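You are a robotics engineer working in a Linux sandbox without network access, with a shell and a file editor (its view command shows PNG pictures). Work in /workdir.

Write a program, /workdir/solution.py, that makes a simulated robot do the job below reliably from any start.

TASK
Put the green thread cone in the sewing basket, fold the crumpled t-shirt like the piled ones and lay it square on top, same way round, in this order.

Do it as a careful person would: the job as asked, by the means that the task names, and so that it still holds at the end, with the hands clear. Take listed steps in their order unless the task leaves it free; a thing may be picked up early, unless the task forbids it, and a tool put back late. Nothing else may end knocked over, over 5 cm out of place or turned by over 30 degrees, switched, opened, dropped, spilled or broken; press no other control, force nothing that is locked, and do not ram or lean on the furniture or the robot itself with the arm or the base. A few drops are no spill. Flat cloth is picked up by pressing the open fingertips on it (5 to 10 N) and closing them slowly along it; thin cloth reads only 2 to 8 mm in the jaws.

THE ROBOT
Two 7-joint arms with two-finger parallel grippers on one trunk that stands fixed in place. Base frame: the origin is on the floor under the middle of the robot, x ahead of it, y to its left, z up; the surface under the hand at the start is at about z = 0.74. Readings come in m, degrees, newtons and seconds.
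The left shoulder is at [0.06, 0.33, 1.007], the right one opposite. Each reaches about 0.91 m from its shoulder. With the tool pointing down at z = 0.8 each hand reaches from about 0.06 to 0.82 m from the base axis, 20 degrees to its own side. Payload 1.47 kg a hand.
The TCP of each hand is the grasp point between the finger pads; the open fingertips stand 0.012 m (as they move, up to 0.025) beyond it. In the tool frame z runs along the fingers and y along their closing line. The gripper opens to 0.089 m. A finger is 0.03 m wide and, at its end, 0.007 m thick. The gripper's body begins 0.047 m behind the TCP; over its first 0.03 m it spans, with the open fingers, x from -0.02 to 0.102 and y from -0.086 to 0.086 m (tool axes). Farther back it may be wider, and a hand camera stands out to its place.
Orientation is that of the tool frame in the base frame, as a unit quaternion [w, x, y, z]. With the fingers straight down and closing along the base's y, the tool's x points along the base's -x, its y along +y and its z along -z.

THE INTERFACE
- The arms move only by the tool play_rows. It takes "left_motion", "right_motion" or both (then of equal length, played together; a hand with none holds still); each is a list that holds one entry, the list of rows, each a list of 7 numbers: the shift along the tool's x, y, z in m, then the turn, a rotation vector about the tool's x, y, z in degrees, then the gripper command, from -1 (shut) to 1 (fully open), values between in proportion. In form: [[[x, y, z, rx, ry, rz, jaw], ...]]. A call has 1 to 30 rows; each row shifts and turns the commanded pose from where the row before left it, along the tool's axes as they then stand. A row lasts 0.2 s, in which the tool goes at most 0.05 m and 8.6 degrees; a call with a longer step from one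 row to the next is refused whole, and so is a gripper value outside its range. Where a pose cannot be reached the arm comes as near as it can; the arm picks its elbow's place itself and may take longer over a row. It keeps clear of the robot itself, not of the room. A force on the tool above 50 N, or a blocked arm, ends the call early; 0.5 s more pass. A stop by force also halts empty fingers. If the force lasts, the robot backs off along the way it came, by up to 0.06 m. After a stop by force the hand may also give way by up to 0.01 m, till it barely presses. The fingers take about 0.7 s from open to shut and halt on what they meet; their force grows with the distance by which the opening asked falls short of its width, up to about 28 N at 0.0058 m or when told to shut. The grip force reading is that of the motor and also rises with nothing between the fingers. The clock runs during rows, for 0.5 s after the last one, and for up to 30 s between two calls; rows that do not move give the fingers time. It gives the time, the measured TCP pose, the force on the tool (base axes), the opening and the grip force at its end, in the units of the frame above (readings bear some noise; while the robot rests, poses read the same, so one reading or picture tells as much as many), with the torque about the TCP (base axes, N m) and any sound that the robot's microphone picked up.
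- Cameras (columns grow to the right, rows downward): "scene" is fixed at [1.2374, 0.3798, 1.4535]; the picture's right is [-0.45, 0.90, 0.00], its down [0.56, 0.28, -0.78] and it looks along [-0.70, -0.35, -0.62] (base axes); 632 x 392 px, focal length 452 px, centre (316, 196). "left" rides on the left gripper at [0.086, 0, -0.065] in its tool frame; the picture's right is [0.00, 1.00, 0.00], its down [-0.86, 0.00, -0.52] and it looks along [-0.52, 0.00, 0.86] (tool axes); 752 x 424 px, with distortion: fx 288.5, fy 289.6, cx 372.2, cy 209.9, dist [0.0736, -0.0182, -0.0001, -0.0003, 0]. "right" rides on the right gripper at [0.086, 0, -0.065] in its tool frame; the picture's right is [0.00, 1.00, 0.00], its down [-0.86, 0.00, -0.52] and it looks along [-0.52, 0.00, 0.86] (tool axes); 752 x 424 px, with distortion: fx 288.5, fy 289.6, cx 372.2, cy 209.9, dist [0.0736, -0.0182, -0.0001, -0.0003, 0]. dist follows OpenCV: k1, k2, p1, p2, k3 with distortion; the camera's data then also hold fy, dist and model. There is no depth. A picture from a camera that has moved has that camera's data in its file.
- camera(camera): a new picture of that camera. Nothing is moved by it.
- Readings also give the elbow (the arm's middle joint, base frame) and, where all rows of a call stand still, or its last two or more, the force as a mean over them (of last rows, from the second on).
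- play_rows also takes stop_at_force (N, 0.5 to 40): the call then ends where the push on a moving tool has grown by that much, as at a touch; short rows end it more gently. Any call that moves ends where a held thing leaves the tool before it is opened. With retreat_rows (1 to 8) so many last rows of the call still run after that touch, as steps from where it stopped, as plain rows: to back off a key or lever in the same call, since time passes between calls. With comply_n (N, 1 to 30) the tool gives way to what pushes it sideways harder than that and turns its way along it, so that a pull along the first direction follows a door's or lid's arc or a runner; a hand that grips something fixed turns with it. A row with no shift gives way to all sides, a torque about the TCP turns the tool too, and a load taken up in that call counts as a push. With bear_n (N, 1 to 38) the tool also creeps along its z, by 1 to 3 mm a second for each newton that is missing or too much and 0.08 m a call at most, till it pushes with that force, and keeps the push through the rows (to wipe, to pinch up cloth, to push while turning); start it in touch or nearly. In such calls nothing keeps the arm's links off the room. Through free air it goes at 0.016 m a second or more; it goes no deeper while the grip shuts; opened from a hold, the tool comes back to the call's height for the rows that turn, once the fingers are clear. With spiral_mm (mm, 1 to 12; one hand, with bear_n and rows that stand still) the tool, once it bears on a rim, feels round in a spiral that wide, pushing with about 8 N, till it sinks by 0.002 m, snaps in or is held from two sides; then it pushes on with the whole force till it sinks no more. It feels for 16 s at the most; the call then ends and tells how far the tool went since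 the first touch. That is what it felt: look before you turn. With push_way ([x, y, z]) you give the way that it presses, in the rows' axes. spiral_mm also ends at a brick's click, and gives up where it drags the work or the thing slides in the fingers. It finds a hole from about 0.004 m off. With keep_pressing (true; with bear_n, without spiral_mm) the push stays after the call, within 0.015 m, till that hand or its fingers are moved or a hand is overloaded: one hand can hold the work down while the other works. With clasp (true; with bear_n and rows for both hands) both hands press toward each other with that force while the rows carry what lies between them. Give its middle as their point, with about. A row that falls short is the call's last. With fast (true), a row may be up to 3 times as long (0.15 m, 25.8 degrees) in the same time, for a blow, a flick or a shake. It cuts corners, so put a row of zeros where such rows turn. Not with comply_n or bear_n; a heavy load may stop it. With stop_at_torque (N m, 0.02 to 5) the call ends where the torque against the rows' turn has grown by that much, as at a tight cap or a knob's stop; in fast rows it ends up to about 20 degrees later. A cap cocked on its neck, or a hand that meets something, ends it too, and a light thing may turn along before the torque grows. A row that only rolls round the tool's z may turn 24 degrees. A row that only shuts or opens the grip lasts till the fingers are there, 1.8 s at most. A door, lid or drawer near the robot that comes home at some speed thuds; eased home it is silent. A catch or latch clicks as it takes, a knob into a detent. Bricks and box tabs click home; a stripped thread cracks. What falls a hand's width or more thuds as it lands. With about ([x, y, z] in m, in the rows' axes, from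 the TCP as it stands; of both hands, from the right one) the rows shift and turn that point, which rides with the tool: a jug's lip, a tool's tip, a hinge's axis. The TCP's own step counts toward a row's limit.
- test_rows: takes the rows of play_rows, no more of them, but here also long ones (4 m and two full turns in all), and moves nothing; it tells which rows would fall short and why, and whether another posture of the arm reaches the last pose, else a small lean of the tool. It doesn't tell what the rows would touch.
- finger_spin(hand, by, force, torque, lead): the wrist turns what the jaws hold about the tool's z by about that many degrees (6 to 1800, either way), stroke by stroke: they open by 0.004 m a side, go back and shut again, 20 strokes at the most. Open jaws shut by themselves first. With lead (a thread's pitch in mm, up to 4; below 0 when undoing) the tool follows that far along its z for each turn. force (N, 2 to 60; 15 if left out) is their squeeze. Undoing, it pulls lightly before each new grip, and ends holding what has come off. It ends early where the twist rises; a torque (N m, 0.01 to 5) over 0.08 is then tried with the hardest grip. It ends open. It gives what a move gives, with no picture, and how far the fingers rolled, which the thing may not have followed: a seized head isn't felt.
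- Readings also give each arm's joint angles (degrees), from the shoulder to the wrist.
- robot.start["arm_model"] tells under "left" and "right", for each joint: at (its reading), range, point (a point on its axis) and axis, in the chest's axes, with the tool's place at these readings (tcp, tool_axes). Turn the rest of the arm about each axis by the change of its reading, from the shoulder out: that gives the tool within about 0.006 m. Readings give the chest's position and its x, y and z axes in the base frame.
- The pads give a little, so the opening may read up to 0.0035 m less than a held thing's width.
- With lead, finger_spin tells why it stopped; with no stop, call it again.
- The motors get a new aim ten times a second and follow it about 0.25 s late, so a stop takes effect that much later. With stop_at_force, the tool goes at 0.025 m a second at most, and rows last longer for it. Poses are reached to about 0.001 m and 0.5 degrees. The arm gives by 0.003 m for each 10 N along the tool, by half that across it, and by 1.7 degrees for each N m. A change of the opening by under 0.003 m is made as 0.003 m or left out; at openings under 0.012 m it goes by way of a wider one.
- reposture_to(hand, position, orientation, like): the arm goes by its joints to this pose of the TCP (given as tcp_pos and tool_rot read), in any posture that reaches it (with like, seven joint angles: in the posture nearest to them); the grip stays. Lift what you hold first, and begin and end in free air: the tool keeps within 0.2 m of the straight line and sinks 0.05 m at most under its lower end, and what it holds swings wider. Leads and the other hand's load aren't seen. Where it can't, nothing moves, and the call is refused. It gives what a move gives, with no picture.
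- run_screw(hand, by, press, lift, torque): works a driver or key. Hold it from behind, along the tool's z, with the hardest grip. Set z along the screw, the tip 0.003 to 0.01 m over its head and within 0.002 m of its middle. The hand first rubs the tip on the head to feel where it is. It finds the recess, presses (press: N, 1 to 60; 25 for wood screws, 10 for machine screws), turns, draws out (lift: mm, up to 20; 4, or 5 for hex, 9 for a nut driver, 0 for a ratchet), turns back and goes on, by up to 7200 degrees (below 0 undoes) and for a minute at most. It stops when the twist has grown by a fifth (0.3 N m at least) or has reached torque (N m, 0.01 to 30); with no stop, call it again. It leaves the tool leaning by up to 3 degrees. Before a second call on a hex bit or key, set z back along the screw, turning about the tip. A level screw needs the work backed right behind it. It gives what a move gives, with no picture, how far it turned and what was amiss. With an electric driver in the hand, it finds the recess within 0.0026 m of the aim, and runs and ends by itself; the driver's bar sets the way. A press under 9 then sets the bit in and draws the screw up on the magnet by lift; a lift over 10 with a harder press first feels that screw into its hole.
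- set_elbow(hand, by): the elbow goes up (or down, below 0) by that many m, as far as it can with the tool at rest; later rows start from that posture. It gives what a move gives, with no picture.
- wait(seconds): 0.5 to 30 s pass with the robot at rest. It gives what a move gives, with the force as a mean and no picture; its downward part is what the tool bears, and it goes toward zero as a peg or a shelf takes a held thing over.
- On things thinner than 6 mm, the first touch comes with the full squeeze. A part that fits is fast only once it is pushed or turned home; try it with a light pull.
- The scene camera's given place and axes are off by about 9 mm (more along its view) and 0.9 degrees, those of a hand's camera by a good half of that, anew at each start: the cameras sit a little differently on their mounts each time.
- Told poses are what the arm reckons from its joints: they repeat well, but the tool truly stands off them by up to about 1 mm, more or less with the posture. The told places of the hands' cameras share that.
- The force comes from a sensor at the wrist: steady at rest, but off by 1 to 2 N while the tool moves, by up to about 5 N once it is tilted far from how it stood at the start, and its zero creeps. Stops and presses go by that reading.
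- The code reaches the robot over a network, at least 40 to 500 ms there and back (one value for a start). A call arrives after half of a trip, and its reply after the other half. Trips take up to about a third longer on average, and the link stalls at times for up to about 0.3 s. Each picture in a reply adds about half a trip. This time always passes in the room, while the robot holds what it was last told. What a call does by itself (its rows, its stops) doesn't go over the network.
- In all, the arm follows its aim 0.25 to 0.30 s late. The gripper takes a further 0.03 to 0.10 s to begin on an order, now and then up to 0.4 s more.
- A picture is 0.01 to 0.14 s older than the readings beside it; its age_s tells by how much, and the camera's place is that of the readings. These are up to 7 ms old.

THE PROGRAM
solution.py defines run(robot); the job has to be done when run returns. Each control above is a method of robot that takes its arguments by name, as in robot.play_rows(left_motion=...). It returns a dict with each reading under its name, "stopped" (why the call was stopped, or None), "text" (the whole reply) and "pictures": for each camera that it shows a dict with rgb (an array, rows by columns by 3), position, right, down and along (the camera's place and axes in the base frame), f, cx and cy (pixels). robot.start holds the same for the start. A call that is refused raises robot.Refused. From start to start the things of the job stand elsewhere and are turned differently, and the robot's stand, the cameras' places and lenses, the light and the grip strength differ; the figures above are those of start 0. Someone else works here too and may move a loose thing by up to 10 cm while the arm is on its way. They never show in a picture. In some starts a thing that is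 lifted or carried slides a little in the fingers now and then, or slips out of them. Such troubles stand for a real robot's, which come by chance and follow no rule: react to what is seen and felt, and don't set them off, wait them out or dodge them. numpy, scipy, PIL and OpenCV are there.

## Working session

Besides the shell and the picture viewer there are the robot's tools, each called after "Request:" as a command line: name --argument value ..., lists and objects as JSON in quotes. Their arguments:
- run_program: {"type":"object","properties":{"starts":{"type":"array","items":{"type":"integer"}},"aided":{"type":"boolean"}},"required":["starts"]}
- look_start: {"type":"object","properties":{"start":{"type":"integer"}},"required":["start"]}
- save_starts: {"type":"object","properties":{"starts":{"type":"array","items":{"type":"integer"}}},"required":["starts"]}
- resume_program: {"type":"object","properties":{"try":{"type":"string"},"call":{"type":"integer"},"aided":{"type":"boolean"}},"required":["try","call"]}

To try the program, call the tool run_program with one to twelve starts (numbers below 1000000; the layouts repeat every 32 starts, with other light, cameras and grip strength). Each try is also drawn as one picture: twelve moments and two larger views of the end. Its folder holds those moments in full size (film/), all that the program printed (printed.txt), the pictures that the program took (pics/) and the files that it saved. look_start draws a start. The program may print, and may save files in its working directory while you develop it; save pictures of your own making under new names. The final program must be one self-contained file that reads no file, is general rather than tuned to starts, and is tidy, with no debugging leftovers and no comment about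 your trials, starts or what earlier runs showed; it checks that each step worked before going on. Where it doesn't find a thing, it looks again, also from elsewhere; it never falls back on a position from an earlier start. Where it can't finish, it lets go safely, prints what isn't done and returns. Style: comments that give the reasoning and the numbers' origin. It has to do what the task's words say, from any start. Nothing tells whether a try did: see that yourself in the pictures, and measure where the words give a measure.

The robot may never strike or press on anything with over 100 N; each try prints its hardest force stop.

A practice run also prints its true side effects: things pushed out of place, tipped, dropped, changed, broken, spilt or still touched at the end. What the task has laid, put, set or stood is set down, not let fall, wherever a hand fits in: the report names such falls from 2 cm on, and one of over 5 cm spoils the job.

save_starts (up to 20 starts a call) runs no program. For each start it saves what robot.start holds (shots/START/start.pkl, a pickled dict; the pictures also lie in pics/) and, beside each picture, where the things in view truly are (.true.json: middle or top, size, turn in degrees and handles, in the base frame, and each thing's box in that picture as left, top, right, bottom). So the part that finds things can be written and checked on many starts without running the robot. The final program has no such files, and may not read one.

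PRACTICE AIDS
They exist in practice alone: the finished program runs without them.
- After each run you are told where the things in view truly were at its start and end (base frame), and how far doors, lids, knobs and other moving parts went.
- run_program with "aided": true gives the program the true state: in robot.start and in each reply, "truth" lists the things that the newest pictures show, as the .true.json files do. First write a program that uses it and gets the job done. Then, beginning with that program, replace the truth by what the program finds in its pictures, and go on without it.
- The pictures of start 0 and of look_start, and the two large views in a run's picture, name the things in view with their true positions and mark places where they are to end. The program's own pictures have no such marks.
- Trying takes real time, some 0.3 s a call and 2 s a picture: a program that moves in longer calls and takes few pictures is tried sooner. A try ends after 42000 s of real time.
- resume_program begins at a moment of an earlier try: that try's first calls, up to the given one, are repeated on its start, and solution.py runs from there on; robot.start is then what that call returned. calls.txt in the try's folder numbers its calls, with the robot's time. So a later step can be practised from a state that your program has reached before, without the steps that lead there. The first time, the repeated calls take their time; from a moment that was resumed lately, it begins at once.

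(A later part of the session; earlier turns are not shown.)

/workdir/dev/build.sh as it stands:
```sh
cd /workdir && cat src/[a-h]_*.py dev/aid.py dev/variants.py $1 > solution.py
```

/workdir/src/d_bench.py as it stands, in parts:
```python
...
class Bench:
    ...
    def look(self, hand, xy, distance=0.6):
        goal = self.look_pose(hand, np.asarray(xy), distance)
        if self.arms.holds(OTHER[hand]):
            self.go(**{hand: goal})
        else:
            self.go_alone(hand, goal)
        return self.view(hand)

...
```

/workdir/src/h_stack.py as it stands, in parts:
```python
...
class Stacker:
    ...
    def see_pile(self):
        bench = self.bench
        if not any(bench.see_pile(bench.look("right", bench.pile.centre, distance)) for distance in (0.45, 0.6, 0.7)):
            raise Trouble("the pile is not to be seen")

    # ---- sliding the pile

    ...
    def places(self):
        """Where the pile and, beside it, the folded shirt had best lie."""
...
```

```bash
cd /workdir && cat dev/aid.py
```

```text
# ---- development only
import pickle, time, sys
STARTS = {0: [0.4229, 0.1881, 1.0064], 1: [0.4008, 0.2316, 1.0875], 2: [0.4634, 0.3403, 1.0649], 3: [0.429, 0.1727, 1.0275], 4: [0.4471, 0.1191, 1.02], 5: [0.4415, 0.1383, 1.0484], 6: [0.3639, 0.1447, 1.1001], 7: [0.4097, 0.2157, 1.0776], 8: [0.3759, 0.2706, 1.0668], 9: [0.4031, 0.2278, 1.0805], 10: [0.4786, 0.3463, 1.0396], 11: [0.4926, 0.4005, 1.0634], 12: [0.4458, 0.1242, 1.0285], 13: [0.395, 0.2418, 1.1045], 14: [0.4441, 0.1297, 0.9952], 15: [0.4159, 0.2031, 1.0649], 16: [0.4027, 0.2282, 1.038], 17: [0.4164, 0.2017, 1.0438], 18: [0.446, 0.1243, 0.9993], 19: [0.5328, 0.0913, 1.0197], 20: [0.4339, 0.1612, 1.0258], 21: [0.4484, 0.1149, 1.0575], 22: [0.4597, 0.053, 1.0097], 23: [0.4797, 0.3523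, 1.0806], 24: [0.3678, 0.1334, 1.0809], 25: [0.4547, 0.0861, 1.0265], 26: [0.5057, 0.4333, 1.0519], 27: [0.4327, 0.3914, 1.0019], 28: [0.4342, 0.1582, 1.0634], 29: [0.3712, 0.2766, 1.0846], 30: [0.3953, 0.3588, 1.061], 31: [0.458, 0.4666, 1.1038]}
def which(robot):
    return min(STARTS, key=lambda s: np.linalg.norm(np.array(STARTS[s]) - robot.start['left_tcp_pos']))
_log = open('log.txt', 'a')
def log(*a):
    print(*a, file=_log, flush=True)
LIMIT = [900]
class Enough(BaseException): pass
class Spy:
    def __init__(self, robot):
        self.r = robot; self.start = robot.start; self.Refused = robot.Refused; self.truth = robot.start.get('truth'); self.n = 0; self.k = 0
    def __getattr__(self, name):
        f = getattr(self.r, name)
        def call(**k):
            t0 = time.time(); self.n += 1
            try:
                r = f(**k)
            except self.r.Refused as e:
                log(self.n, name, 'REFUSED', e); raise
            if r.get('truth'): self.truth = r['truth']
            if r.get('time', 0) > LIMIT[0]: log('TIME LIMIT'); raise Enough()
            fr = sys._getframe(1)
            while fr.f_code.co_name in ('move', 'order', 'picture', 'feasible', 'reset', 'view', 'go', 'look', 'through', 'look_at_cloth', 'see_stack', '<dictcomp>', '<listcomp>', '<genexpr>'): fr = fr.f_back
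            tag = '%d %s %s:%d' % (self.n, name[:4], fr.f_code.co_name, fr.f_lineno)
            if name == 'test_rows':
                'short' in r['text'] and log(tag, r['text'][:300].replace('\n', ' | '))
            elif name == 'camera':
                self.k += 1
                fn = '%03d_%s' % (self.n, fr.f_code.co_name)
                pickle.dump((r['pictures'][k['camera']], self.truth, {a: b for a, b in r.items() if a != 'pictures'}, state()), open(fn + '.pkl', 'wb'))
                log(tag, k['camera'], [(t['own_corners'], t['neck'], t['lies_open'], t['top_z']) for t in self.truth or [] if t['name'] == 'yellow t-shirt'])
            else:
                hs = [h for h in HANDS if h + '_motion' in k or k.get('hand') == h]
                log(tag, 't=%.1f r=%.0f' % (r['time'], time.time() - t0), *['%s%s F%s w%.4f j%s' % (h[0], np.round(r[h + '_tcp_pos'], 3), np.round(r[h + '_force'], 1), r[h + '_gripper_width'], np.round(r[h + '_joint angles']).astype(int)) for h in hs],
                    *['\n   !! ' + l[:200] for l in r['text'].splitlines() if 'out of reach' in l or 'stopped' in l or 'sound' in l or 'heard' in l])
            return r
        return call
    def thing(self, name):
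        return [t for t in self.truth if t['name'] == name]
    def corners(self):
        return np.array(self.thing('yellow t-shirt')[0]['own_corners'])

BENCH = []
def state():
    if not BENCH: return None
    d = {k: v for k, v in BENCH[0].__dict__.items() if k != 'arms'}
    if d['pile']: p = d['pile']; d['pile'] = dict(centre=p.centre, up=p.frame.up, length=p.length, width=p.width, dot=p.dot, outline=p.outline)
    d['at'] = dict(BENCH[0].arms.at)
    return d
def _trouble(self, *a):
    Exception.__init__(self, *a); f = sys._getframe(1)
    f.f_back.f_code.co_name in ('arcs', '<listcomp>') and 'arcs' in (f.f_back.f_code.co_name, f.f_back.f_back.f_code.co_name) or log('   TROUBLE', *a, f.f_code.co_name, f.f_back.f_code.co_name, f.f_back.f_back.f_code.co_name)
Trouble.__init__ = _trouble
def _wrap(cls, name, after):
    f = getattr(cls, name)
    def g(self, *a, **k):
        r = f(self, *a, **k); after(self, r, *a, **k); return r
    setattr(cls, name, g)
_wrap(Bench, '__init__', lambda s, r, *a: BENCH.append(s))
_wrap(Bench, 'survey', lambda s, r: log('   SURVEY', {k: (np.round(v, 4).tolist() if not isinstance(v, dict) else {a: np.round(b, 4).tolist() for a, b in v.items()}) for k, v in state().items() if k != 'at'}))
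_wrap(Fit, '__init__', lambda s, r, c, *a: log('   FIT score %.2f hem %d sleeves %d area %.3f angle %.0f face_up %s' % (s.score(s.frame), s.shows_hem(), s.shows_sleeves(), area(c.outline), wrap(s.frame.angle), s.face_up()), s.frame.origin.round(3)))
_wrap(Band, '__init__', lambda s, r, *a: log('   BAND', s.frame.origin.round(3), '%.1f length %.3f width %.3f bulge %.3f' % (s.frame.angle, s.length, s.width, s.bulge)))
_wrap(Fit, 'side_edge', lambda s, r, *a: log('   EDGE', a[0], len(r), len(r) and np.percentile(r, [0, 10, 50, 90, 100]).round(3)))
_wrap(Stacker, 'places', lambda s, r: log('   PLACES', s.bench.pile.centre.round(3), round(s.bench.pile.frame.angle), '->', r[0].origin.round(3), round(r[0].angle), r[1].round(3), 'awk %.2f' % s.awkwardness(r[0])))
_wrap(Stacker, 'slide', lambda s, r, g: log('   SLID', s.bench.pile.centre.round(3), round(s.bench.pile.frame.angle), 'goal', g.origin.round(3), round(g.angle)))
_wrap(Stacker, 'stack_frame', lambda s, r: log('   STACK', r.origin.round(3), round(r.angle)))
_wrap(Stacker, 'lies_well', lambda s, r: log('   WELL', r))
_wrap(Bench, 'see_pile', lambda s, r, v: r and log('   PILE', s.pile.centre.round(3), '%.1f %.3f %.3f' % (s.pile.frame.angle, s.pile.length, s.pile.width)))
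_wrap(Bench, 'best_pair', lambda s, r, o: log('   PAIR', [len(v) for v in o.values()], r and (round(r[0]), [(p[0][3:6].round().tolist(), p[-1][3:6].round().tolist()) for p in r[1].values()])))
_wrap(Spreader, 'take', lambda s, r, h: log('   TAKE', h.kind, r, [c.xy.round(3) for c in h.corners]))
_run = run
def run(robot):
    n = which(robot); globals().update(VARIANTS.get(n, {})); log('start', n, VARIANTS.get(n))
    try: _run(Spy(robot))
    except Enough: print('time limit')
```

```bash
cd /workdir && python3 - <<'E'
import re
p='src/h_stack.py'
s=open(p).read()
s=s.replace("""        bench = self.bench
        self.see_pile()
        place, spot = self.places()
""","""        bench = self.bench
        # Where the shirt lies against the pile, the two are not told apart; the pile is seen again once it has room.
        bench.see_pile(bench.look("right", bench.pile.centre, 0.45))
        place, spot = self.places()
""")
open(p,'w').write(s)
E
sh dev/build.sh; timeout 500 python3 dev/mock.py 24 line,sleeves,flatup,inline,sleeves,flat,half,strip,packet,none 2>&1 | tail -30
```

```text
time limit
24 edge 0.38 y0 -0.08 ([0.43, -0.01], -10.0) none time 762 calls 528 ['the pile is not to be seen see_pile run pile_shirt', 'the shirt is not to be seen look_at_cloth run pile_shirt', 'the shirt is not to be seen look_at_cloth run pile_shirt', 'the shirt is not to be seen look_at_cloth run pile_shirt']
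```

```bash
cd /workdir && cat dev/mock.py; tail -60 log.txt | cut -c1-220 | head -5; grep -n "PILE\|PLACES\|SLID\|TROUBLE\|BAND" log.txt | tail -30 | cut -c1-200
```

```text
# crude stand-in for the robot: flat painted world, scripted shirt states
import sys,pickle,os,numpy as np,cv2
os.makedirs('/tmp/mock',exist_ok=True)
src=open('/workdir/solution.py').read(); os.chdir('/tmp/mock'); open('log.txt','w')
G={'__name__':'s'}; exec(compile(src,'solution.py','exec'),G); globals().update({k:v for k,v in G.items() if k[0]!='_'})
n=int(sys.argv[1]); st=pickle.load(open(f'/workdir/shots/{n}/start.pkl','rb')); Lay=pickle.load(open('/workdir/dev/layouts.pkl','rb'))[n]
script=sys.argv[2].split(',') if len(sys.argv)>2 else ['line','diag','sleeves','flatup','inline','sleeves','flat','half','strip','packet','none']
class Mock:
    class Refused(Exception): pass
    def __init__(s):
        s.start=st; s.p={h:np.array(st[h+'_tcp_pos'],float) for h in HANDS}; s.R={h:Rotation.from_quat(np.roll(st[h+'_tool_rot'],-1)).as_matrix() for h in HANDS}
        s.w={h:0.089 for h in HANDS}; s.t=0; s.cone=Lay['cone'].copy(); s.has=None; s.shape='heap'; s.k=0; s.shut={h:False for h in HANDS}; s.maxspan=0; s.mingap=1
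    def reply(s,**k):
        d=dict(time=s.t,stopped=None,text='',pictures={})
        for h in HANDS:
            d.update({h+'_tcp_pos':s.p[h].tolist(),h+'_tool_rot':np.roll(Rotation.from_matrix(s.R[h]).as_quat(),1).tolist(),h+'_force':[0,0,0],h+'_gripper_width':max(s.w[h],0.04 if s.has==h else 0.006),h+'_joint angles':[0]*7})
        d.update(k); return d
    def test_rows(s,**k): return dict(text='every row is in reach')
    def reposture_to(s,hand,position,orientation,like):
        s.p[hand]=np.array(position); s.R[hand]=Rotation.from_quat(np.roll(orientation,-1)).as_matrix(); s.t+=3; return s.reply()
    def play_rows(s,stop_at_force=None,**k):
        if stop_at_force==4.0: return s.reply(stopped='as much as was asked') if not s.play_rows(1e-9,**{a:[[[x*0.5 for x in r[:6]]+r[6:] for r in v[0]]] for a,v in k.items()}) is None else 0
        both=any(s.shut[h] and s.has!=h for h in HANDS)
        for key,rows in k.items():
            h=key[:-7]; assert 1<=len(rows[0])<=30
            for r in rows[0]:
                assert np.linalg.norm(r[:3])<=0.05 and np.linalg.norm(r[3:6])<=8.6,r
                s.p[h]=s.p[h]+s.R[h]@r[:3]; s.R[h]=s.R[h]@Rotation.from_rotvec(np.radians(r[3:6])).as_matrix(); s.w[h]=(r[6]+1)/2*0.089
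                q=Arms.measured(type('A',(),dict(reading=s.reply()))(),h,s.w[h]); sp=span(h,q)
                if sp>0.645 or sp<0.17: print('span',h,round(sp,3),q.round(2),sys._getframe(3).f_code.co_name)
                if hand_points(q)[:,2].min()<0.737 and not stop_at_force: print('table',h,q.round(3),sys._getframe(3).f_code.co_name)
                if s.w[h]<1e-6 and not s.shut[h]:
                    s.shut[h]=True
                    if dist(s.p[h][:2],s.cone)<0.03: s.has=h
                if s.w[h]>0.01 and s.shut[h]:
                    s.shut[h]=False
                    if s.has==h: s.has=None; s.cone=s.p[h][:2].copy()
        s.t+=0.2*len(rows[0])+0.6
        q=[arm_balls(h,Arms.measured(type('A',(),dict(reading=s.reply()))(),h,s.w[h])) for h in HANDS]
        if gap_between(*q)<0.008: print('arms',round(gap_between(*q),3),sys._getframe(3).f_code.co_name,sys._getframe(4).f_code.co_name)
        if both and not any(s.shut.values()) and s.k<len(script): s.shape=script[s.k]; s.k+=1; s.put={h:s.p[h][:2].copy() for h in HANDS}
        return s.reply()
    def camera(s,camera):
        if camera=='scene': return s.reply(pictures={'scene':st['pictures']['scene']})
        b=G['BENCH'][0]; Y=(205,150,35); pic=dict(st['pictures'][camera]); R=s.R[camera]
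        pic.update(position=s.p[camera]+R@CAMERA,right=R@[0,1,0],down=R@unit([-.86,0,-.52]),along=R@unit([-.52,0,.86]))
        v=View(pic); im=np.full((424,752,3),90,np.uint8)
        def poly(P,z,c):
            P=sampled(np.array(P),0.01)[0]; px=v.pixels(np.c_[P,np.full(len(P),z)]); px=px[px[:,0]>-999]
            if len(px)>2: cv2.fillPoly(im,[np.round(px*8).astype(np.int32)],c,shift=3)
        def disc(c,r): return [c+r*direction(a) for a in range(0,360,20)]
        e=Lay['edge']; im[:]=(210,200,180); poly([(e-0.4,-1),(e,-1),(e,1),(e-0.4,1)],0.74,(90,90,90))
        poly(rectangle(Lay['basket'],direction(Lay['byaw']),.14,.18),0.79,(30,110,190)); u=direction(np.clip(Lay['pyaw'],-35,35))
        pc=Lay['pile']
        if s.shape in('packet','none'): pc,u=b.pile.centre,b.pile.frame.up
        poly(rectangle(pc,u,.225,.185),0.782,Y); poly(disc(pc-0.015*u,0.012),0.782,(220,60,40)); poly(rectangle(pc-0.075*u,u,0.01,0.08),0.782,(150,140,50))
        f=Frame((b.hem_line(),b.centre[1]),0)
        if s.shape in('flat','flatup','half','strip','packet'):
            if not hasattr(s,'spot'): s.spot=b.folding_place()
            f=s.spot
        hold=[h for h in HANDS if s.shut[h] and s.has!=h]
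        if hold and s.shape=='heap':
            p=s.p[hold[0]][:2]; poly(rectangle(p-(0,0.17*SIDE[hold[0]]),direction(90),0.34,0.06),0.745,Y)
        elif s.shape=='heap': poly(rectangle(Lay['heap'],direction(20),0.19,0.17),0.745,Y)
        elif s.shape=='line': poly(rectangle(np.array([b.hem_line()+0.12,b.centre[1]]),direction(90),0.4,0.08),0.745,Y)
        elif s.shape=='none': pass
        elif s.shape=='packet': poly(rectangle(PK[0].place((0.12,0)),PK[0].up,0.24,0.178),0.752,Y)
        elif s.shape in('half','strip'):
            poly(f.place([(max(u,0.205) if s.shape=='packet' else u,np.clip(v,-1 if s.shape=='half' else -0.088,0.088)) for u,v in sampled(PATTERN,0.005)[0]]),0.745,Y)
        elif s.shape=='diag':
            g=Frame(f.origin+(0.08,-0.15),55); poly(g.place([p for p in PATTERN if not (p[0]==0 and p[1]>0)]),0.745,Y); poly(disc(g.place(FLOWER),0.012),0.745,(220,60,40))
        elif s.shape=='sleeves': poly(Frame(f.origin+(0.02,0),0).place([p for p in PATTERN if p[0]<0.39]),0.745,Y)
        elif s.shape=='inline':
            a,c=s.put['left'],s.put['right']; d=np.array([0,np.sign(b.centre[1]-a[1])*0.2]); poly([a,c,(a+c)/2+d],0.745,Y)
        else:
            poly(f.place(PATTERN),0.745,Y)
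            if s.shape=='flatup': poly(disc(f.place(FLOWER),0.012),0.745,(220,60,40))
        if not s.has: poly(disc(s.cone,0.022),0.775,(20,90,40))
        pic['rgb']=im; return dict(pictures={camera:pic})
PK=[None]; _l=Bench.look_at_packet
def lp(b,f): PK[0]=f; return _l(b,f)
Bench.look_at_packet=lp
m=Mock(); G['run'](m); print(n,'edge %.2f y0 %.2f'%(G['BENCH'][0].edge,G['BENCH'][0].centre[1]),hasattr(m,'spot') and (m.spot.origin.round(2).tolist(),m.spot.angle),m.shape,'time %.0f'%m.t,'calls',len(open('log.txt').readlines()),[l.strip()[:90] for l in open('log.txt') if 'TROUBLE' in l or 'TAKE' in l or 'PAIR' in l][:32] if len(sys.argv)>3 else [l.strip()[8:90] for l in open('log.txt') if 'TROUBLE' in l][:4])tail: cannot open 'log.txt' for reading: No such file or directory
grep: log.txt: No such file or directory
```

```bash
cd /tmp/mock && grep -n "PILE\|PLACES\|SLID\|TROUBLE\|BAND" log.txt | head -30 | cut -c1-200
```

```text
10:   PILE [ 0.703 -0.455] -29.1 0.230 0.191
27:   PILE [ 0.701 -0.455] -29.1 0.226 0.187
151:   BAND [ 0.43  -0.007] -10.0 length 0.427 width 0.176 bulge 0.001
161:   BAND [ 0.492 -0.018] -10.1 length 0.240 width 0.177 bulge 0.001
164:   PILE [ 0.701 -0.455] -29.1 0.227 0.187
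165:   PLACES [ 0.701 -0.455] -29 -> [ 0.673 -0.236] 4 [0.57  0.015] awk 0.15
178:   SLID [ 0.673 -0.236] 4 goal [ 0.673 -0.236] 4
185:   TROUBLE the pile is not to be seen see_pile run pile_shirt
198:   SLID [ 0.701 -0.455] -29 goal [ 0.701 -0.455] -29
210:   SLID [ 0.701 -0.455] -29 goal [ 0.701 -0.455] -29
233:   TROUBLE the shirt is not to be seen look_at_cloth run pile_shirt
244:   TROUBLE the shirt is not to be seen look_at_cloth run pile_shirt
255:   TROUBLE the shirt is not to be seen look_at_cloth run pile_shirt
266:   TROUBLE the shirt is not to be seen look_at_cloth run pile_shirt
277:   TROUBLE the shirt is not to be seen look_at_cloth run pile_shirt
288:   TROUBLE the shirt is not to be seen look_at_cloth run pile_shirt
299:   TROUBLE the shirt is not to be seen look_at_cloth run pile_shirt
310:   TROUBLE the shirt is not to be seen look_at_cloth run pile_shirt
321:   TROUBLE the shirt is not to be seen look_at_cloth run pile_shirt
332:   TROUBLE the shirt is not to be seen look_at_cloth run pile_shirt
343:   TROUBLE the shirt is not to be seen look_at_cloth run pile_shirt
354:   TROUBLE the shirt is not to be seen look_at_cloth run pile_shirt
365:   TROUBLE the shirt is not to be seen look_at_cloth run pile_shirt
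376:   TROUBLE the shirt is not to be seen look_at_cloth run pile_shirt
387:   TROUBLE the shirt is not to be seen look_at_cloth run pile_shirt
398:   TROUBLE the shirt is not to be seen look_at_cloth run pile_shirt
409:   TROUBLE the shirt is not to be seen look_at_cloth run pile_shirt
420:   TROUBLE the shirt is not to be seen look_at_cloth run pile_shirt
431:   TROUBLE the shirt is not to be seen look_at_cloth run pile_shirt
436:   TROUBLE the shirt could not be spread out run pile_shirt <lambda>
```

Request:
run_program --starts '[0,3,16,26,1,13,22,31,9,14,24,28]' --aided true

```text
start 0: the program ran to its end; ended at 761 s after 379 calls; force stops 0; side effects: none; picture: runs/026_start0/film.png
truly, at the start (base frame, m): green thread cone middle [0.522, -0.333, 0.783], turned -23.0 degrees; tee basket top [0.62, 0.317, 0.744], turned -110.0 degrees; yellow t-shirt middle [0.658, -0.097, 0.764], its own corners (two of the hem, then the upper outer ends) [[0.654, -0.067, 0.741], [0.64, -0.088, 0.741], [0.677, -0.148, 0.741], [0.579, -0.073, 0.747]], the middle of its top edge [0.719, -0.103, 0.75], 24% lying open; sewing basket middle [0.62, 0.317, 0.765], turned -110.0 degrees
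truly, at the end (base frame, m): green thread cone middle [0.633, 0.315, 0.787], turned 35.0 degrees; tee basket top [0.62, 0.317, 0.744], turned -110.0 degrees; yellow t-shirt middle [0.576, 0.047, 0.752], its own corners (two of the hem, then the upper outer ends) [[0.515, 0.099, 0.762], [0.499, -0.009, 0.755], [0.532, 0.107, 0.746], [0.563, 0.071, 0.773]], the middle of its top edge [0.457, 0.107, 0.742], 31% lying open; sewing basket middle [0.62, 0.317, 0.765], turned -110.0 degrees
time limit

start 3: the program ran to its end; ended at 761 s after 372 calls; force stops 0; side effects: none; picture: runs/026_start3/film.png
truly, at the start (base frame, m): green thread cone middle [0.373, -0.266, 0.783], turned 61.0 degrees; tee basket top [0.499, 0.402, 0.744], turned -120.0 degrees; yellow t-shirt middle [0.598, -0.012, 0.764], its own corners (two of the hem, then the upper outer ends) [[0.586, 0.017, 0.741], [0.577, -0.007, 0.741], [0.628, -0.057, 0.741], [0.515, -0.007, 0.747]], the middle of its top edge [0.658, -0.003, 0.75], 23% lying open; sewing basket middle [0.499, 0.402, 0.765], turned -120.0 degrees
truly, at the end (base frame, m): green thread cone middle [0.498, 0.407, 0.787], turned 136.0 degrees; tee basket top [0.5, 0.402, 0.744], turned -120.0 degrees; yellow t-shirt middle [0.63, -0.011, 0.752], its own corners (two of the hem, then the upper outer ends) [[0.702, -0.059, 0.761], [0.715, 0.043, 0.767], [0.65, 0.034, 0.751], [0.678, -0.02, 0.759]], the middle of its top edge [0.754, -0.017, 0.742], 31% lying open; sewing basket middle [0.5, 0.402, 0.765], turned -120.0 degrees; folded yellow t-shirt middle [0.665, -0.387, 0.771], turned -102.0 degrees; folded yellow t-shirt middle [0.674, -0.397, 0.75], turned -104.0 degrees
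time limit

start 16: the program ran to its end; ended at 425 s after 242 calls; force stops 0; side effects: none; picture: runs/026_start16/film.png
truly, at the start (base frame, m): green thread cone middle [0.245, -0.208, 0.783], turned -107.0 degrees; tee basket top [0.373, 0.369, 0.744], turned -104.0 degrees; yellow t-shirt middle [0.48, -0.08, 0.764], its own corners (two of the hem, then the upper outer ends) [[0.464, -0.053, 0.741], [0.459, -0.078, 0.741], [0.515, -0.121, 0.741], [0.397, -0.086, 0.747]], the middle of its top edge [0.538, -0.063, 0.75], 23% lying open; sewing basket middle [0.373, 0.369, 0.765], turned -104.0 degrees; folded yellow t-shirt middle [0.334, -0.401, 0.771], turned -92.0 degrees; folded yellow t-shirt middle [0.345, -0.412, 0.75], turned -94.0 degrees
truly, at the end (base frame, m): green thread cone middle [0.38, 0.367, 0.787], turned -32.0 degrees; tee basket top [0.374, 0.369, 0.744], turned -104.0 degrees; yellow t-shirt middle [0.323, -0.404, 0.796], its own corners (two of the hem, then the upper outer ends) [[0.408, -0.359, 0.786], [0.391, -0.448, 0.786], [0.373, -0.475, 0.796], [0.329, -0.39, 0.787]], the middle of its top edge [0.405, -0.412, 0.82], 26% lying open; folded yellow t-shirt middle [0.334, -0.401, 0.771], turned -92.0 degrees; sewing basket middle [0.374, 0.369, 0.765], turned -104.0 degrees; folded yellow t-shirt middle [0.345, -0.412, 0.75], turned -94.0 degrees

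start 26: the program ran to its end; ended at 762 s after 362 calls; force stops 0; side effects: tee shirt is still touched; picture: runs/026_start26/film.png
truly, at the start (base frame, m): green thread cone middle [0.507, 0.058, 0.783], turned -56.0 degrees; tee basket top [0.624, 0.577, 0.744], turned -112.0 degrees; yellow t-shirt middle [0.664, 0.219, 0.764], its own corners (two of the hem, then the upper outer ends) [[0.645, 0.243, 0.741], [0.643, 0.218, 0.741], [0.705, 0.183, 0.741], [0.583, 0.201, 0.747]], the middle of its top edge [0.719, 0.243, 0.75], 23% lying open; folded yellow t-shirt middle [0.657, -0.168, 0.771], turned -79.0 degrees; folded yellow t-shirt middle [0.671, -0.167, 0.75], turned -81.0 degrees; sewing basket middle [0.624, 0.577, 0.765], turned -112.0 degrees
truly, at the end (base frame, m): green thread cone middle [0.627, 0.576, 0.787], turned 3.0 degrees; tee basket top [0.625, 0.577, 0.744], turned -112.0 degrees; yellow t-shirt middle [0.404, 0.183, 1.036], its own corners (two of the hem, then the upper outer ends) [[0.399, 0.348, 0.838], [0.393, 0.052, 0.813], [0.41, 0.003, 1.099], [0.418, 0.415, 1.142]], the middle of its top edge [0.471, 0.178, 1.099], 23% lying open
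time limit

start 1: the program ran to its end; ended at 761 s after 395 calls; force stops 0; side effects: tee shirt is still touched; picture: runs/026_start1/film.png
truly, at the start (base frame, m): green thread cone middle [0.283, -0.217, 0.783], turned 83.0 degrees; tee basket top [0.506, 0.405, 0.744], turned -62.0 degrees; yellow t-shirt middle [0.514, 0.039, 0.764], its own corners (two of the hem, then the upper outer ends) [[0.497, 0.065, 0.741], [0.494, 0.039, 0.741], [0.553, 0.001, 0.741], [0.433, 0.026, 0.747]], the middle of its top edge [0.571, 0.061, 0.75], 23% lying open; sewing basket middle [0.506, 0.405, 0.765], turned -62.0 degrees; folded yellow t-shirt middle [0.466, -0.429, 0.771], turned -68.0 degrees; folded yellow t-shirt middle [0.479, -0.431, 0.75], turned -70.0 degrees
truly, at the end (base frame, m): green thread cone middle [0.512, 0.408, 0.787], turned 158.0 degrees; yellow t-shirt middle [0.553, -0.014, 0.746], its own corners (two of the hem, then the upper outer ends) [[0.357, -0.121, 0.741], [0.349, 0.055, 0.755], [0.634, 0.016, 0.756], [0.634, -0.161, 0.746]], the middle of its top edge [0.748, 0.012, 0.742], 70% lying open; folded yellow t-shirt middle [0.479, -0.431, 0.75], turned -70.0 degrees; folded yellow t-shirt middle [0.466, -0.429, 0.771], turned -68.0 degrees; woven label box middle [0.84, -0.48, 0.76], turned -84.0 degrees
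time limit

start 13: the program ran to its end; ended at 695 s after 331 calls; force stops 0; side effects: none; picture: runs/026_start13/film.png
truly, at the start (base frame, m): green thread cone middle [0.35, -0.145, 0.783], turned 17.0 degrees; tee basket top [0.534, 0.368, 0.744], turned -62.0 degrees; yellow t-shirt middle [0.449, -0.036, 0.764], its own corners (two of the hem, then the upper outer ends) [[0.443, -0.006, 0.741], [0.43, -0.027, 0.741], [0.469, -0.086, 0.741], [0.369, -0.016, 0.747]], the middle of its top edge [0.509, -0.039, 0.75], 24% lying open; folded yellow t-shirt middle [0.549, -0.405, 0.771], turned -112.0 degrees; folded yellow t-shirt middle [0.555, -0.411, 0.75], turned -115.0 degrees; sewing basket middle [0.534, 0.368, 0.765], turned -62.0 degrees
truly, at the end (base frame, m): green thread cone middle [0.536, 0.367, 0.787], turned 77.0 degrees; yellow t-shirt middle [0.537, -0.388, 0.795], its own corners (two of the hem, then the upper outer ends) [[0.631, -0.392, 0.789], [0.58, -0.47, 0.791], [0.525, -0.435, 0.79], [0.571, -0.38, 0.799]], the middle of its top edge [0.632, -0.442, 0.797], 28% lying open; folded yellow t-shirt middle [0.545, -0.396, 0.771], turned -115.0 degrees; sewing basket middle [0.535, 0.368, 0.765], turned -62.0 degrees; folded yellow t-shirt middle [0.551, -0.398, 0.75], turned -117.0 degrees

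start 22: the program ran to its end; ended at 765 s after 364 calls; force stops 0; side effects: tee shirt is still touched; picture: runs/026_start22/film.png
truly, at the start (base frame, m): green thread cone middle [0.371, -0.363, 0.783], turned 166.0 degrees; tee basket top [0.534, 0.207, 0.744], turned -54.0 degrees; yellow t-shirt middle [0.589, -0.208, 0.764], its own corners (two of the hem, then the upper outer ends) [[0.582, -0.178, 0.741], [0.57, -0.2, 0.741], [0.612, -0.257, 0.741], [0.508, -0.19, 0.747]], the middle of its top edge [0.65, -0.209, 0.75], 23% lying open; sewing basket middle [0.534, 0.207, 0.765], turned -54.0 degrees
truly, at the end (base frame, m): green thread cone middle [0.525, 0.213, 0.787], turned -159.0 degrees; tee basket top [0.535, 0.207, 0.744], turned -54.0 degrees; yellow t-shirt middle [0.624, -0.173, 0.746], its own corners (two of the hem, then the upper outer ends) [[0.43, -0.31, 0.755], [0.447, -0.044, 0.741], [0.668, 0.031, 0.758], [0.686, -0.392, 0.756]], the middle of its top edge [0.618, -0.155, 0.746], 65% lying open; sewing basket middle [0.535, 0.207, 0.765], turned -54.0 degrees
time limit

start 31: the program ran to its end; ended at 633 s after 312 calls; force stops 0; side effects: none; picture: runs/026_start31/film.png
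truly, at the start (base frame, m): green thread cone middle [0.426, -0.015, 0.783], turned -172.0 degrees; tee basket top [0.6, 0.54, 0.744], turned -114.0 degrees; yellow t-shirt middle [0.591, 0.101, 0.764], its own corners (two of the hem, then the upper outer ends) [[0.595, 0.131, 0.741], [0.576, 0.115, 0.741], [0.595, 0.046, 0.741], [0.522, 0.146, 0.747]], the middle of its top edge [0.648, 0.078, 0.75], 23% lying open; sewing basket middle [0.6, 0.54, 0.765], turned -114.0 degrees; folded yellow t-shirt middle [0.64, -0.271, 0.771], turned -85.0 degrees
truly, at the end (base frame, m): green thread cone middle [0.602, 0.533, 0.787], turned -113.0 degrees; tee basket top [0.601, 0.54, 0.744], turned -114.0 degrees; yellow t-shirt middle [0.625, -0.268, 0.795], its own corners (two of the hem, then the upper outer ends) [[0.717, -0.236, 0.802], [0.706, -0.306, 0.788], [0.689, -0.338, 0.796], [0.635, -0.257, 0.794]], the middle of its top edge [0.733, -0.261, 0.787], 25% lying open; sewing basket middle [0.601, 0.54, 0.765], turned -114.0 degrees; folded yellow t-shirt middle [0.64, -0.271, 0.771], turned -85.0 degrees; folded yellow t-shirt middle [0.653, -0.275, 0.75], turned -88.0 degrees

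start 9: the program ran to its end; ended at 761 s after 337 calls; force stops 0; side effects: tee pile was pushed out of place; picture: runs/026_start9/film.png
truly, at the start (base frame, m): green thread cone middle [0.279, -0.181, 0.783], turned 167.0 degrees; tee basket top [0.461, 0.391, 0.744], turned -84.0 degrees; yellow t-shirt middle [0.484, -0.048, 0.764], its own corners (two of the hem, then the upper outer ends) [[0.467, -0.022, 0.741], [0.463, -0.047, 0.741], [0.523, -0.086, 0.741], [0.403, -0.06, 0.747]], the middle of its top edge [0.541, -0.027, 0.75], 24% lying open; sewing basket middle [0.461, 0.391, 0.765], turned -84.0 degrees; folded yellow t-shirt middle [0.372, -0.43, 0.771], turned -55.0 degrees; folded yellow t-shirt middle [0.384, -0.434, 0.75], turned -58.0 degrees
truly, at the end (base frame, m): green thread cone middle [0.467, 0.386, 0.787], turned -120.0 degrees; yellow t-shirt middle [0.388, -0.297, 0.795], its own corners (two of the hem, then the upper outer ends) [[0.454, -0.225, 0.794], [0.496, -0.316, 0.794], [0.394, -0.273, 0.801], [0.389, -0.247, 0.793]], the middle of its top edge [0.45, -0.281, 0.808], 27% lying open; folded yellow t-shirt middle [0.405, -0.296, 0.771], turned -71.0 degrees; sewing basket middle [0.462, 0.391, 0.765], turned -84.0 degrees; folded yellow t-shirt middle [0.418, -0.296, 0.75], turned -73.0 degrees
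time limit

start 14: the program ran to its end; ended at 761 s after 343 calls; force stops 0; side effects: none; picture: runs/026_start14/film.png
truly, at the start (base frame, m): green thread cone middle [0.569, -0.287, 0.783], turned 161.0 degrees; tee basket top [0.672, 0.299, 0.744], turned -82.0 degrees; yellow t-shirt middle [0.601, -0.105, 0.764], its own corners (two of the hem, then the upper outer ends) [[0.592, -0.076, 0.741], [0.581, -0.099, 0.741], [0.627, -0.153, 0.741], [0.519, -0.094, 0.747]], the middle of its top edge [0.661, -0.102, 0.75], 23% lying open; sewing basket middle [0.672, 0.299, 0.765], turned -82.0 degrees
truly, at the end (base frame, m): green thread cone middle [0.66, 0.285, 0.787], turned -154.0 degrees; tee basket top [0.673, 0.299, 0.744], turned -82.0 degrees; yellow t-shirt middle [0.645, -0.045, 0.747], its own corners (two of the hem, then the upper outer ends) [[0.413, -0.154, 0.748], [0.47, 0.13, 0.741], [0.745, 0.095, 0.741], [0.701, -0.219, 0.741]], the middle of its top edge [0.833, -0.075, 0.742], 85% lying open; sewing basket middle [0.673, 0.299, 0.765], turned -82.0 degrees
time limit

start 24: the program ran to its end; ended at 765 s after 388 calls; force stops 0; side effects: tee pile was pushed out of place; tee shirt is still touched; picture: runs/026_start24/film.png
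truly, at the start (base frame, m): green thread cone middle [0.507, -0.309, 0.783], turned 139.0 degrees; tee basket top [0.619, 0.267, 0.744], turned -117.0 degrees; yellow t-shirt middle [0.62, -0.118, 0.764], its own corners (two of the hem, then the upper outer ends) [[0.625, -0.088, 0.741], [0.605, -0.104, 0.741], [0.623, -0.173, 0.741], [0.551, -0.073, 0.747]], the middle of its top edge [0.676, -0.141, 0.75], 23% lying open; sewing basket middle [0.619, 0.267, 0.765], turned -117.0 degrees
truly, at the end (base frame, m): green thread cone middle [0.615, 0.271, 0.787], turned -176.0 degrees; tee basket top [0.62, 0.267, 0.744], turned -117.0 degrees; yellow t-shirt middle [0.665, -0.239, 0.799], its own corners (two of the hem, then the upper outer ends) [[0.706, -0.197, 0.837], [0.72, -0.287, 0.821], [0.704, -0.287, 0.786], [0.686, -0.206, 0.797]], the middle of its top edge [0.691, -0.223, 0.817], 20% lying open; folded yellow t-shirt middle [0.683, -0.24, 0.771], turned -86.0 degrees; folded yellow t-shirt middle [0.696, -0.233, 0.75], turned -86.0 degrees; sewing basket middle [0.62, 0.267, 0.765], turned -117.0 degrees
time limit

start 28: the program ran to its end; ended at 541 s after 316 calls; force stops 0; side effects: none; picture: runs/026_start28/film.png
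truly, at the start (base frame, m): green thread cone middle [0.335, -0.306, 0.783], turned 168.0 degrees; tee basket top [0.567, 0.34, 0.744], turned -79.0 degrees; yellow t-shirt middle [0.487, -0.114, 0.764], its own corners (two of the hem, then the upper outer ends) [[0.468, -0.09, 0.741], [0.466, -0.115, 0.741], [0.528, -0.15, 0.741], [0.406, -0.132, 0.747]], the middle of its top edge [0.542, -0.09, 0.75], 23% lying open; sewing basket middle [0.567, 0.34, 0.765], turned -79.0 degrees; folded yellow t-shirt middle [0.525, -0.468, 0.771], turned -60.0 degrees; folded yellow t-shirt middle [0.537, -0.473, 0.75], turned -63.0 degrees
truly, at the end (base frame, m): green thread cone middle [0.565, 0.339, 0.787], turned -126.0 degrees; tee basket top [0.567, 0.34, 0.744], turned -79.0 degrees; yellow t-shirt middle [0.503, -0.465, 0.796], its own corners (two of the hem, then the upper outer ends) [[0.567, -0.387, 0.801], [0.606, -0.469, 0.787], [0.535, -0.496, 0.797], [0.487, -0.427, 0.804]], the middle of its top edge [0.596, -0.424, 0.783], 27% lying open; sewing basket middle [0.567, 0.34, 0.765], turned -79.0 degrees
```

```bash
cd /workdir; for n in 0 3 16 26 1 13 22 31 9 14 24 28; do echo "=== $n"; grep -a "^start\|TROUBLE\|TAKE\|BAND\|HELD\|WELL\|PLACES\|EDGE\|TIME" runs/026_start$n/log.txt | cut -c1-130 | sed 's/array//g; s/^ *//' | awk '{ if ($1=="TAKE") printf "%s:%s ", $2, substr($3,1,1); else print }'; done
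```

```text
=== 0
start 0 {'SHORT': 0.064, 'BITE': 0.098, 'LOW': 0.005}
corners:T sleeves:F sleeves:T hem:T EDGE 1 85 [0.089 0.089 0.091 0.093 0.093]
BAND [0.386 0.   ] -11.5 length 0.430 width 0.200 bulge 0.002
BAND [ 0.498 -0.021] -11.7 length 0.246 width 0.198 bulge 0.002
PLACES [ 0.73  -0.451] -22 -> [ 0.663 -0.22 ] 14 [0.57  0.043] awk 0.05
BAND [0.693 0.034] 178.7 length 0.240 width 0.208 bulge -0.001
TROUBLE the folded shirt is out of shape look_at_packet run pile_shirt
corners:T corners:T corners:T corners:T corners:F sleeves:F sleeves:T hem:T EDGE 1 86 [0.068 0.081 0.098 0.107 0.11 ]
BAND [ 0.388 -0.016] -3.8 length 0.431 width 0.181 bulge 0.008
BAND [ 0.515 -0.026] -2.7 length 0.246 width 0.182 bulge 0.003
PLACES [ 0.717 -0.447] -20 -> [ 0.654 -0.236] 13 [0.57  0.025] awk 0.06
TIME LIMIT
=== 3
start 3 {'SHORT': 0.064, 'BITE': 0.098, 'LOW': 0.005}
corners:T sleeves:F sleeves:T hem:T EDGE 1 85 [0.088 0.091 0.094 0.095 0.096]
BAND [0.334 0.006] 3.2 length 0.432 width 0.185 bulge 0.004
BAND [0.51  0.015] 3.0 length 0.251 width 0.186 bulge 0.005
PLACES [ 0.67  -0.394] -11 -> [ 0.623 -0.262] 10 [0.57  0.001] awk 0.05
BAND [ 0.693 -0.009] 176.1 length 0.248 width 0.191 bulge 0.002
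HELD True [0.01, 0.0075]
WELL False
TROUBLE the shirt does not lie square on the pile run pile_shirt <lambda>
corners:F corners:T corners:F sleeves:F sleeves:T hem:T EDGE 1 85 [0.085 0.091 0.098 0.1   0.101]
BAND [0.342 0.   ] -1.7 length 0.430 width 0.197 bulge 0.006
BAND [ 0.523 -0.006] -2.8 length 0.242 width 0.196 bulge 0.005
TIME LIMIT
=== 16
start 16 {'SHORT': 0.064, 'BITE': 0.098, 'LOW': 0.005}
corners:T corners:F hem:T EDGE 1 86 [0.093 0.094 0.102 0.105 0.106]
BAND [ 0.338 -0.006] 3.2 length 0.438 width 0.185 bulge 0.007
BAND [ 0.515 -0.004] 4.2 length 0.250 width 0.185 bulge 0.007
PLACES [ 0.332 -0.405] 0 -> [ 0.332 -0.405] 0 [0.57 0.  ] awk 0.16
BAND [0.689 0.006] -179.4 length 0.250 width 0.186 bulge 0.004
HELD True [0.0076, 0.0067]
WELL True
=== 26
start 26 {'SHORT': 0.064, 'BITE': 0.098, 'LOW': 0.005}
corners:T corners:F corners:F corners:T sleeves:F hem:T EDGE 1 88 [0.061 0.079 0.099 0.102 0.104]
BAND [0.407 0.204] 2.5 length 0.407 width 0.186 bulge 0.012
BAND [0.455 0.198] 5.3 length 0.251 width 0.185 bulge 0.006
PLACES [ 0.656 -0.168] 11 -> [ 0.656 -0.168] 11 [0.57  0.092] awk 0.04
BAND [0.646 0.172] -164.8 length 0.192 width 0.246 bulge 0.011
TROUBLE the folded shirt is out of shape look_at_packet run pile_shirt
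corners:T corners:N corners:T corners:N TROUBLE a hand missed the cloth take g step
corners:N corners:T corners:T corners:N corners:F TIME LIMIT
=== 1
start 1 {'SHORT': 0.064, 'BITE': 0.098, 'LOW': 0.013}
corners:T corners:F corners:T sleeves:F hem:T EDGE 1 85 [0.089 0.096 0.098 0.1   0.101]
BAND [0.342 0.007] 1.8 length 0.431 width 0.182 bulge 0.004
BAND [0.522 0.007] 3.0 length 0.246 width 0.179 bulge 0.004
PLACES [ 0.464 -0.427] 21 -> [ 0.464 -0.427] 21 [0.57 0.  ] awk 0.01
BAND [0.693 0.006] -178.3 length 0.244 width 0.182 bulge 0.003
HELD True [0.0103, 0.0099]
WELL False
TROUBLE the shirt does not lie square on the pile run pile_shirt <lambda>
corners:F corners:F corners:F corners:F hem:T sleeves:T sleeves:T hem:T EDGE 1 86 [0.089 0.094 0.103 0.105 0.106]
TIME LIMIT
=== 13
start 13 {'SHORT': 0.064, 'BITE': 0.098, 'LOW': 0.013}
corners:F corners:F corners:T corners:F hem:T EDGE 1 86 [0.088 0.09  0.095 0.097 0.098]
BAND [ 0.344 -0.014] 0.7 length 0.427 width 0.186 bulge 0.008
BAND [ 0.528 -0.007] -0.7 length 0.242 width 0.185 bulge 0.006
PLACES [ 0.549 -0.403] -23 -> [ 0.558 -0.283] -5 [0.57 0.  ] awk 0.04
BAND [0.691 0.013] -175.9 length 0.240 width 0.188 bulge 0.005
HELD True [0.0099, 0.0081]
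WELL True
=== 22
start 22 {'SHORT': 0.064, 'BITE': 0.098, 'LOW': 0.013}
TROUBLE the thread cone has moved carry run run
corners:T corners:F corners:F corners:T corners:F sleeves:F sleeves:T hem:T EDGE 1 85 [0.082 0.087 0.092 0.094 0.094]
TROUBLE stopped in row 7 (left hand): the arm was blocked (forearm on something outside); the commanded pose is now the measure
corners:T corners:T sleeves:F TROUBLE an arm fell short of its goal move through change_hands
corners:F sleeves:F TIME LIMIT
=== 31
start 31 {'SHORT': 0.064, 'BITE': 0.098, 'LOW': 0.013}
corners:F corners:T corners:T hem:T sleeves:T TROUBLE the shirt could not be taken the other way round change_hands step run
corners:T corners:T sleeves:F sleeves:T hem:T EDGE 1 85 [0.096 0.097 0.1   0.101 0.101]
BAND [0.351 0.024] 16.7 length 0.436 width 0.181 bulge 0.005
BAND [0.461 0.054] 15.4 length 0.248 width 0.183 bulge 0.006
PLACES [ 0.636 -0.269] 3 -> [ 0.636 -0.269] 3 [0.57 0.  ] awk 0.13
BAND [0.689 0.007] -176.9 length 0.246 width 0.185 bulge 0.005
HELD True [0.0084, 0.01]
WELL True
=== 9
start 9 {'SHORT': 0.052, 'BITE': 0.086, 'LOW': 0.008}
corners:F corners:F corners:F corners:F corners:T hem:T sleeves:T TROUBLE the shirt could not be taken the other way round change_hands step run
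sleeves:F hem:T EDGE 1 86 [0.083 0.086 0.096 0.099 0.099]
BAND [ 0.346 -0.007] 2.2 length 0.430 width 0.188 bulge 0.003
BAND [ 0.519 -0.003] 2.9 length 0.238 width 0.188 bulge 0.004
PLACES [ 0.372 -0.432] 34 -> [ 0.362 -0.312] 16 [0.57 0.  ] awk 0.13
BAND [0.69  0.002] -179.8 length 0.237 width 0.190 bulge 0.001
HELD True [0.008, 0.0088]
WELL False
TROUBLE the shirt does not lie square on the pile run pile_shirt <lambda>
TIME LIMIT
=== 14
start 14 {'SHORT': 0.052, 'BITE': 0.086, 'LOW': 0.008}
corners:F hem:T sleeves:T TROUBLE an arm fell short of its goal move through change_hands
corners:T corners:T corners:T hem:T hem:T corners:T corners:F corners:T hem:T sleeves:T TROUBLE an arm fell short of its goal move through change_hands
corners:T corners:T corners:F sleeves:F sleeves:T hem:T TROUBLE the shirt could not be spread out run pile_shirt <lambda>
TIME LIMIT
=== 24
start 24 {'SHORT': 0.052, 'BITE': 0.086, 'LOW': 0.008}
corners:F corners:F sleeves:F sleeves:T hem:T EDGE 1 85 [0.09  0.092 0.095 0.098 0.099]
BAND [ 0.426 -0.003] -7.2 length 0.432 width 0.193 bulge 0.004
BAND [ 0.512 -0.017] -6.8 length 0.237 width 0.193 bulge 0.005
PLACES [ 0.704 -0.463] -31 -> [ 0.682 -0.244] 2 [0.57  0.004] awk 0.18
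BAND [0.688 0.003] -179.3 length 0.237 width 0.194 bulge 0.003
HELD True [0.008, 0.0088]
TROUBLE stopped in row 17 (left hand): the arm was blocked; the commanded pose is now the measured one move through lay
corners:T corners:T sleeves:F sleeves:T hem:T EDGE 1 86 [0.096 0.098 0.101 0.103 0.104]
BAND [0.434 0.013] -12.0 length 0.421 width 0.178 bulge 0.004
BAND [ 0.51  -0.004] -11.2 length 0.240 width 0.183 bulge 0.005
PLACES [ 0.692 -0.453] -31 -> [ 0.669 -0.234] 2 [0.57  0.014] awk 0.15
BAND [0.688 0.02 ] -176.0 length 0.240 width 0.186 bulge 0.006
HELD True [0.008, 0.0084]
TIME LIMIT
=== 28
start 28 {'SHORT': 0.052, 'BITE': 0.086, 'LOW': 0.008}
TROUBLE stopped in row 6 (left hand): the held thing left the tool; the commanded pose is now the measured one move carry run
TROUBLE stopped in row 6 (left hand): the held thing left the tool; the commanded pose is now the measured one move carry run
TROUBLE stopped in row 18 (left hand): the held thing left the tool; the commanded pose is now the measured one move carry run
corners:T hem:T sleeves:T sleeves:T hem:T EDGE 1 85 [0.101 0.102 0.104 0.107 0.107]
BAND [ 0.336 -0.006] 1.2 length 0.438 width 0.192 bulge 0.005
BAND [ 0.518 -0.007] 2.0 length 0.241 width 0.192 bulge 0.004
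PLACES [ 0.523 -0.468] 29 -> [ 0.494 -0.415] 29 [0.57 0.  ] awk 0.00
BAND [0.686 0.011] -175.8 length 0.239 width 0.193 bulge 0.003
HELD True [0.0086, 0.0094]
WELL True
```

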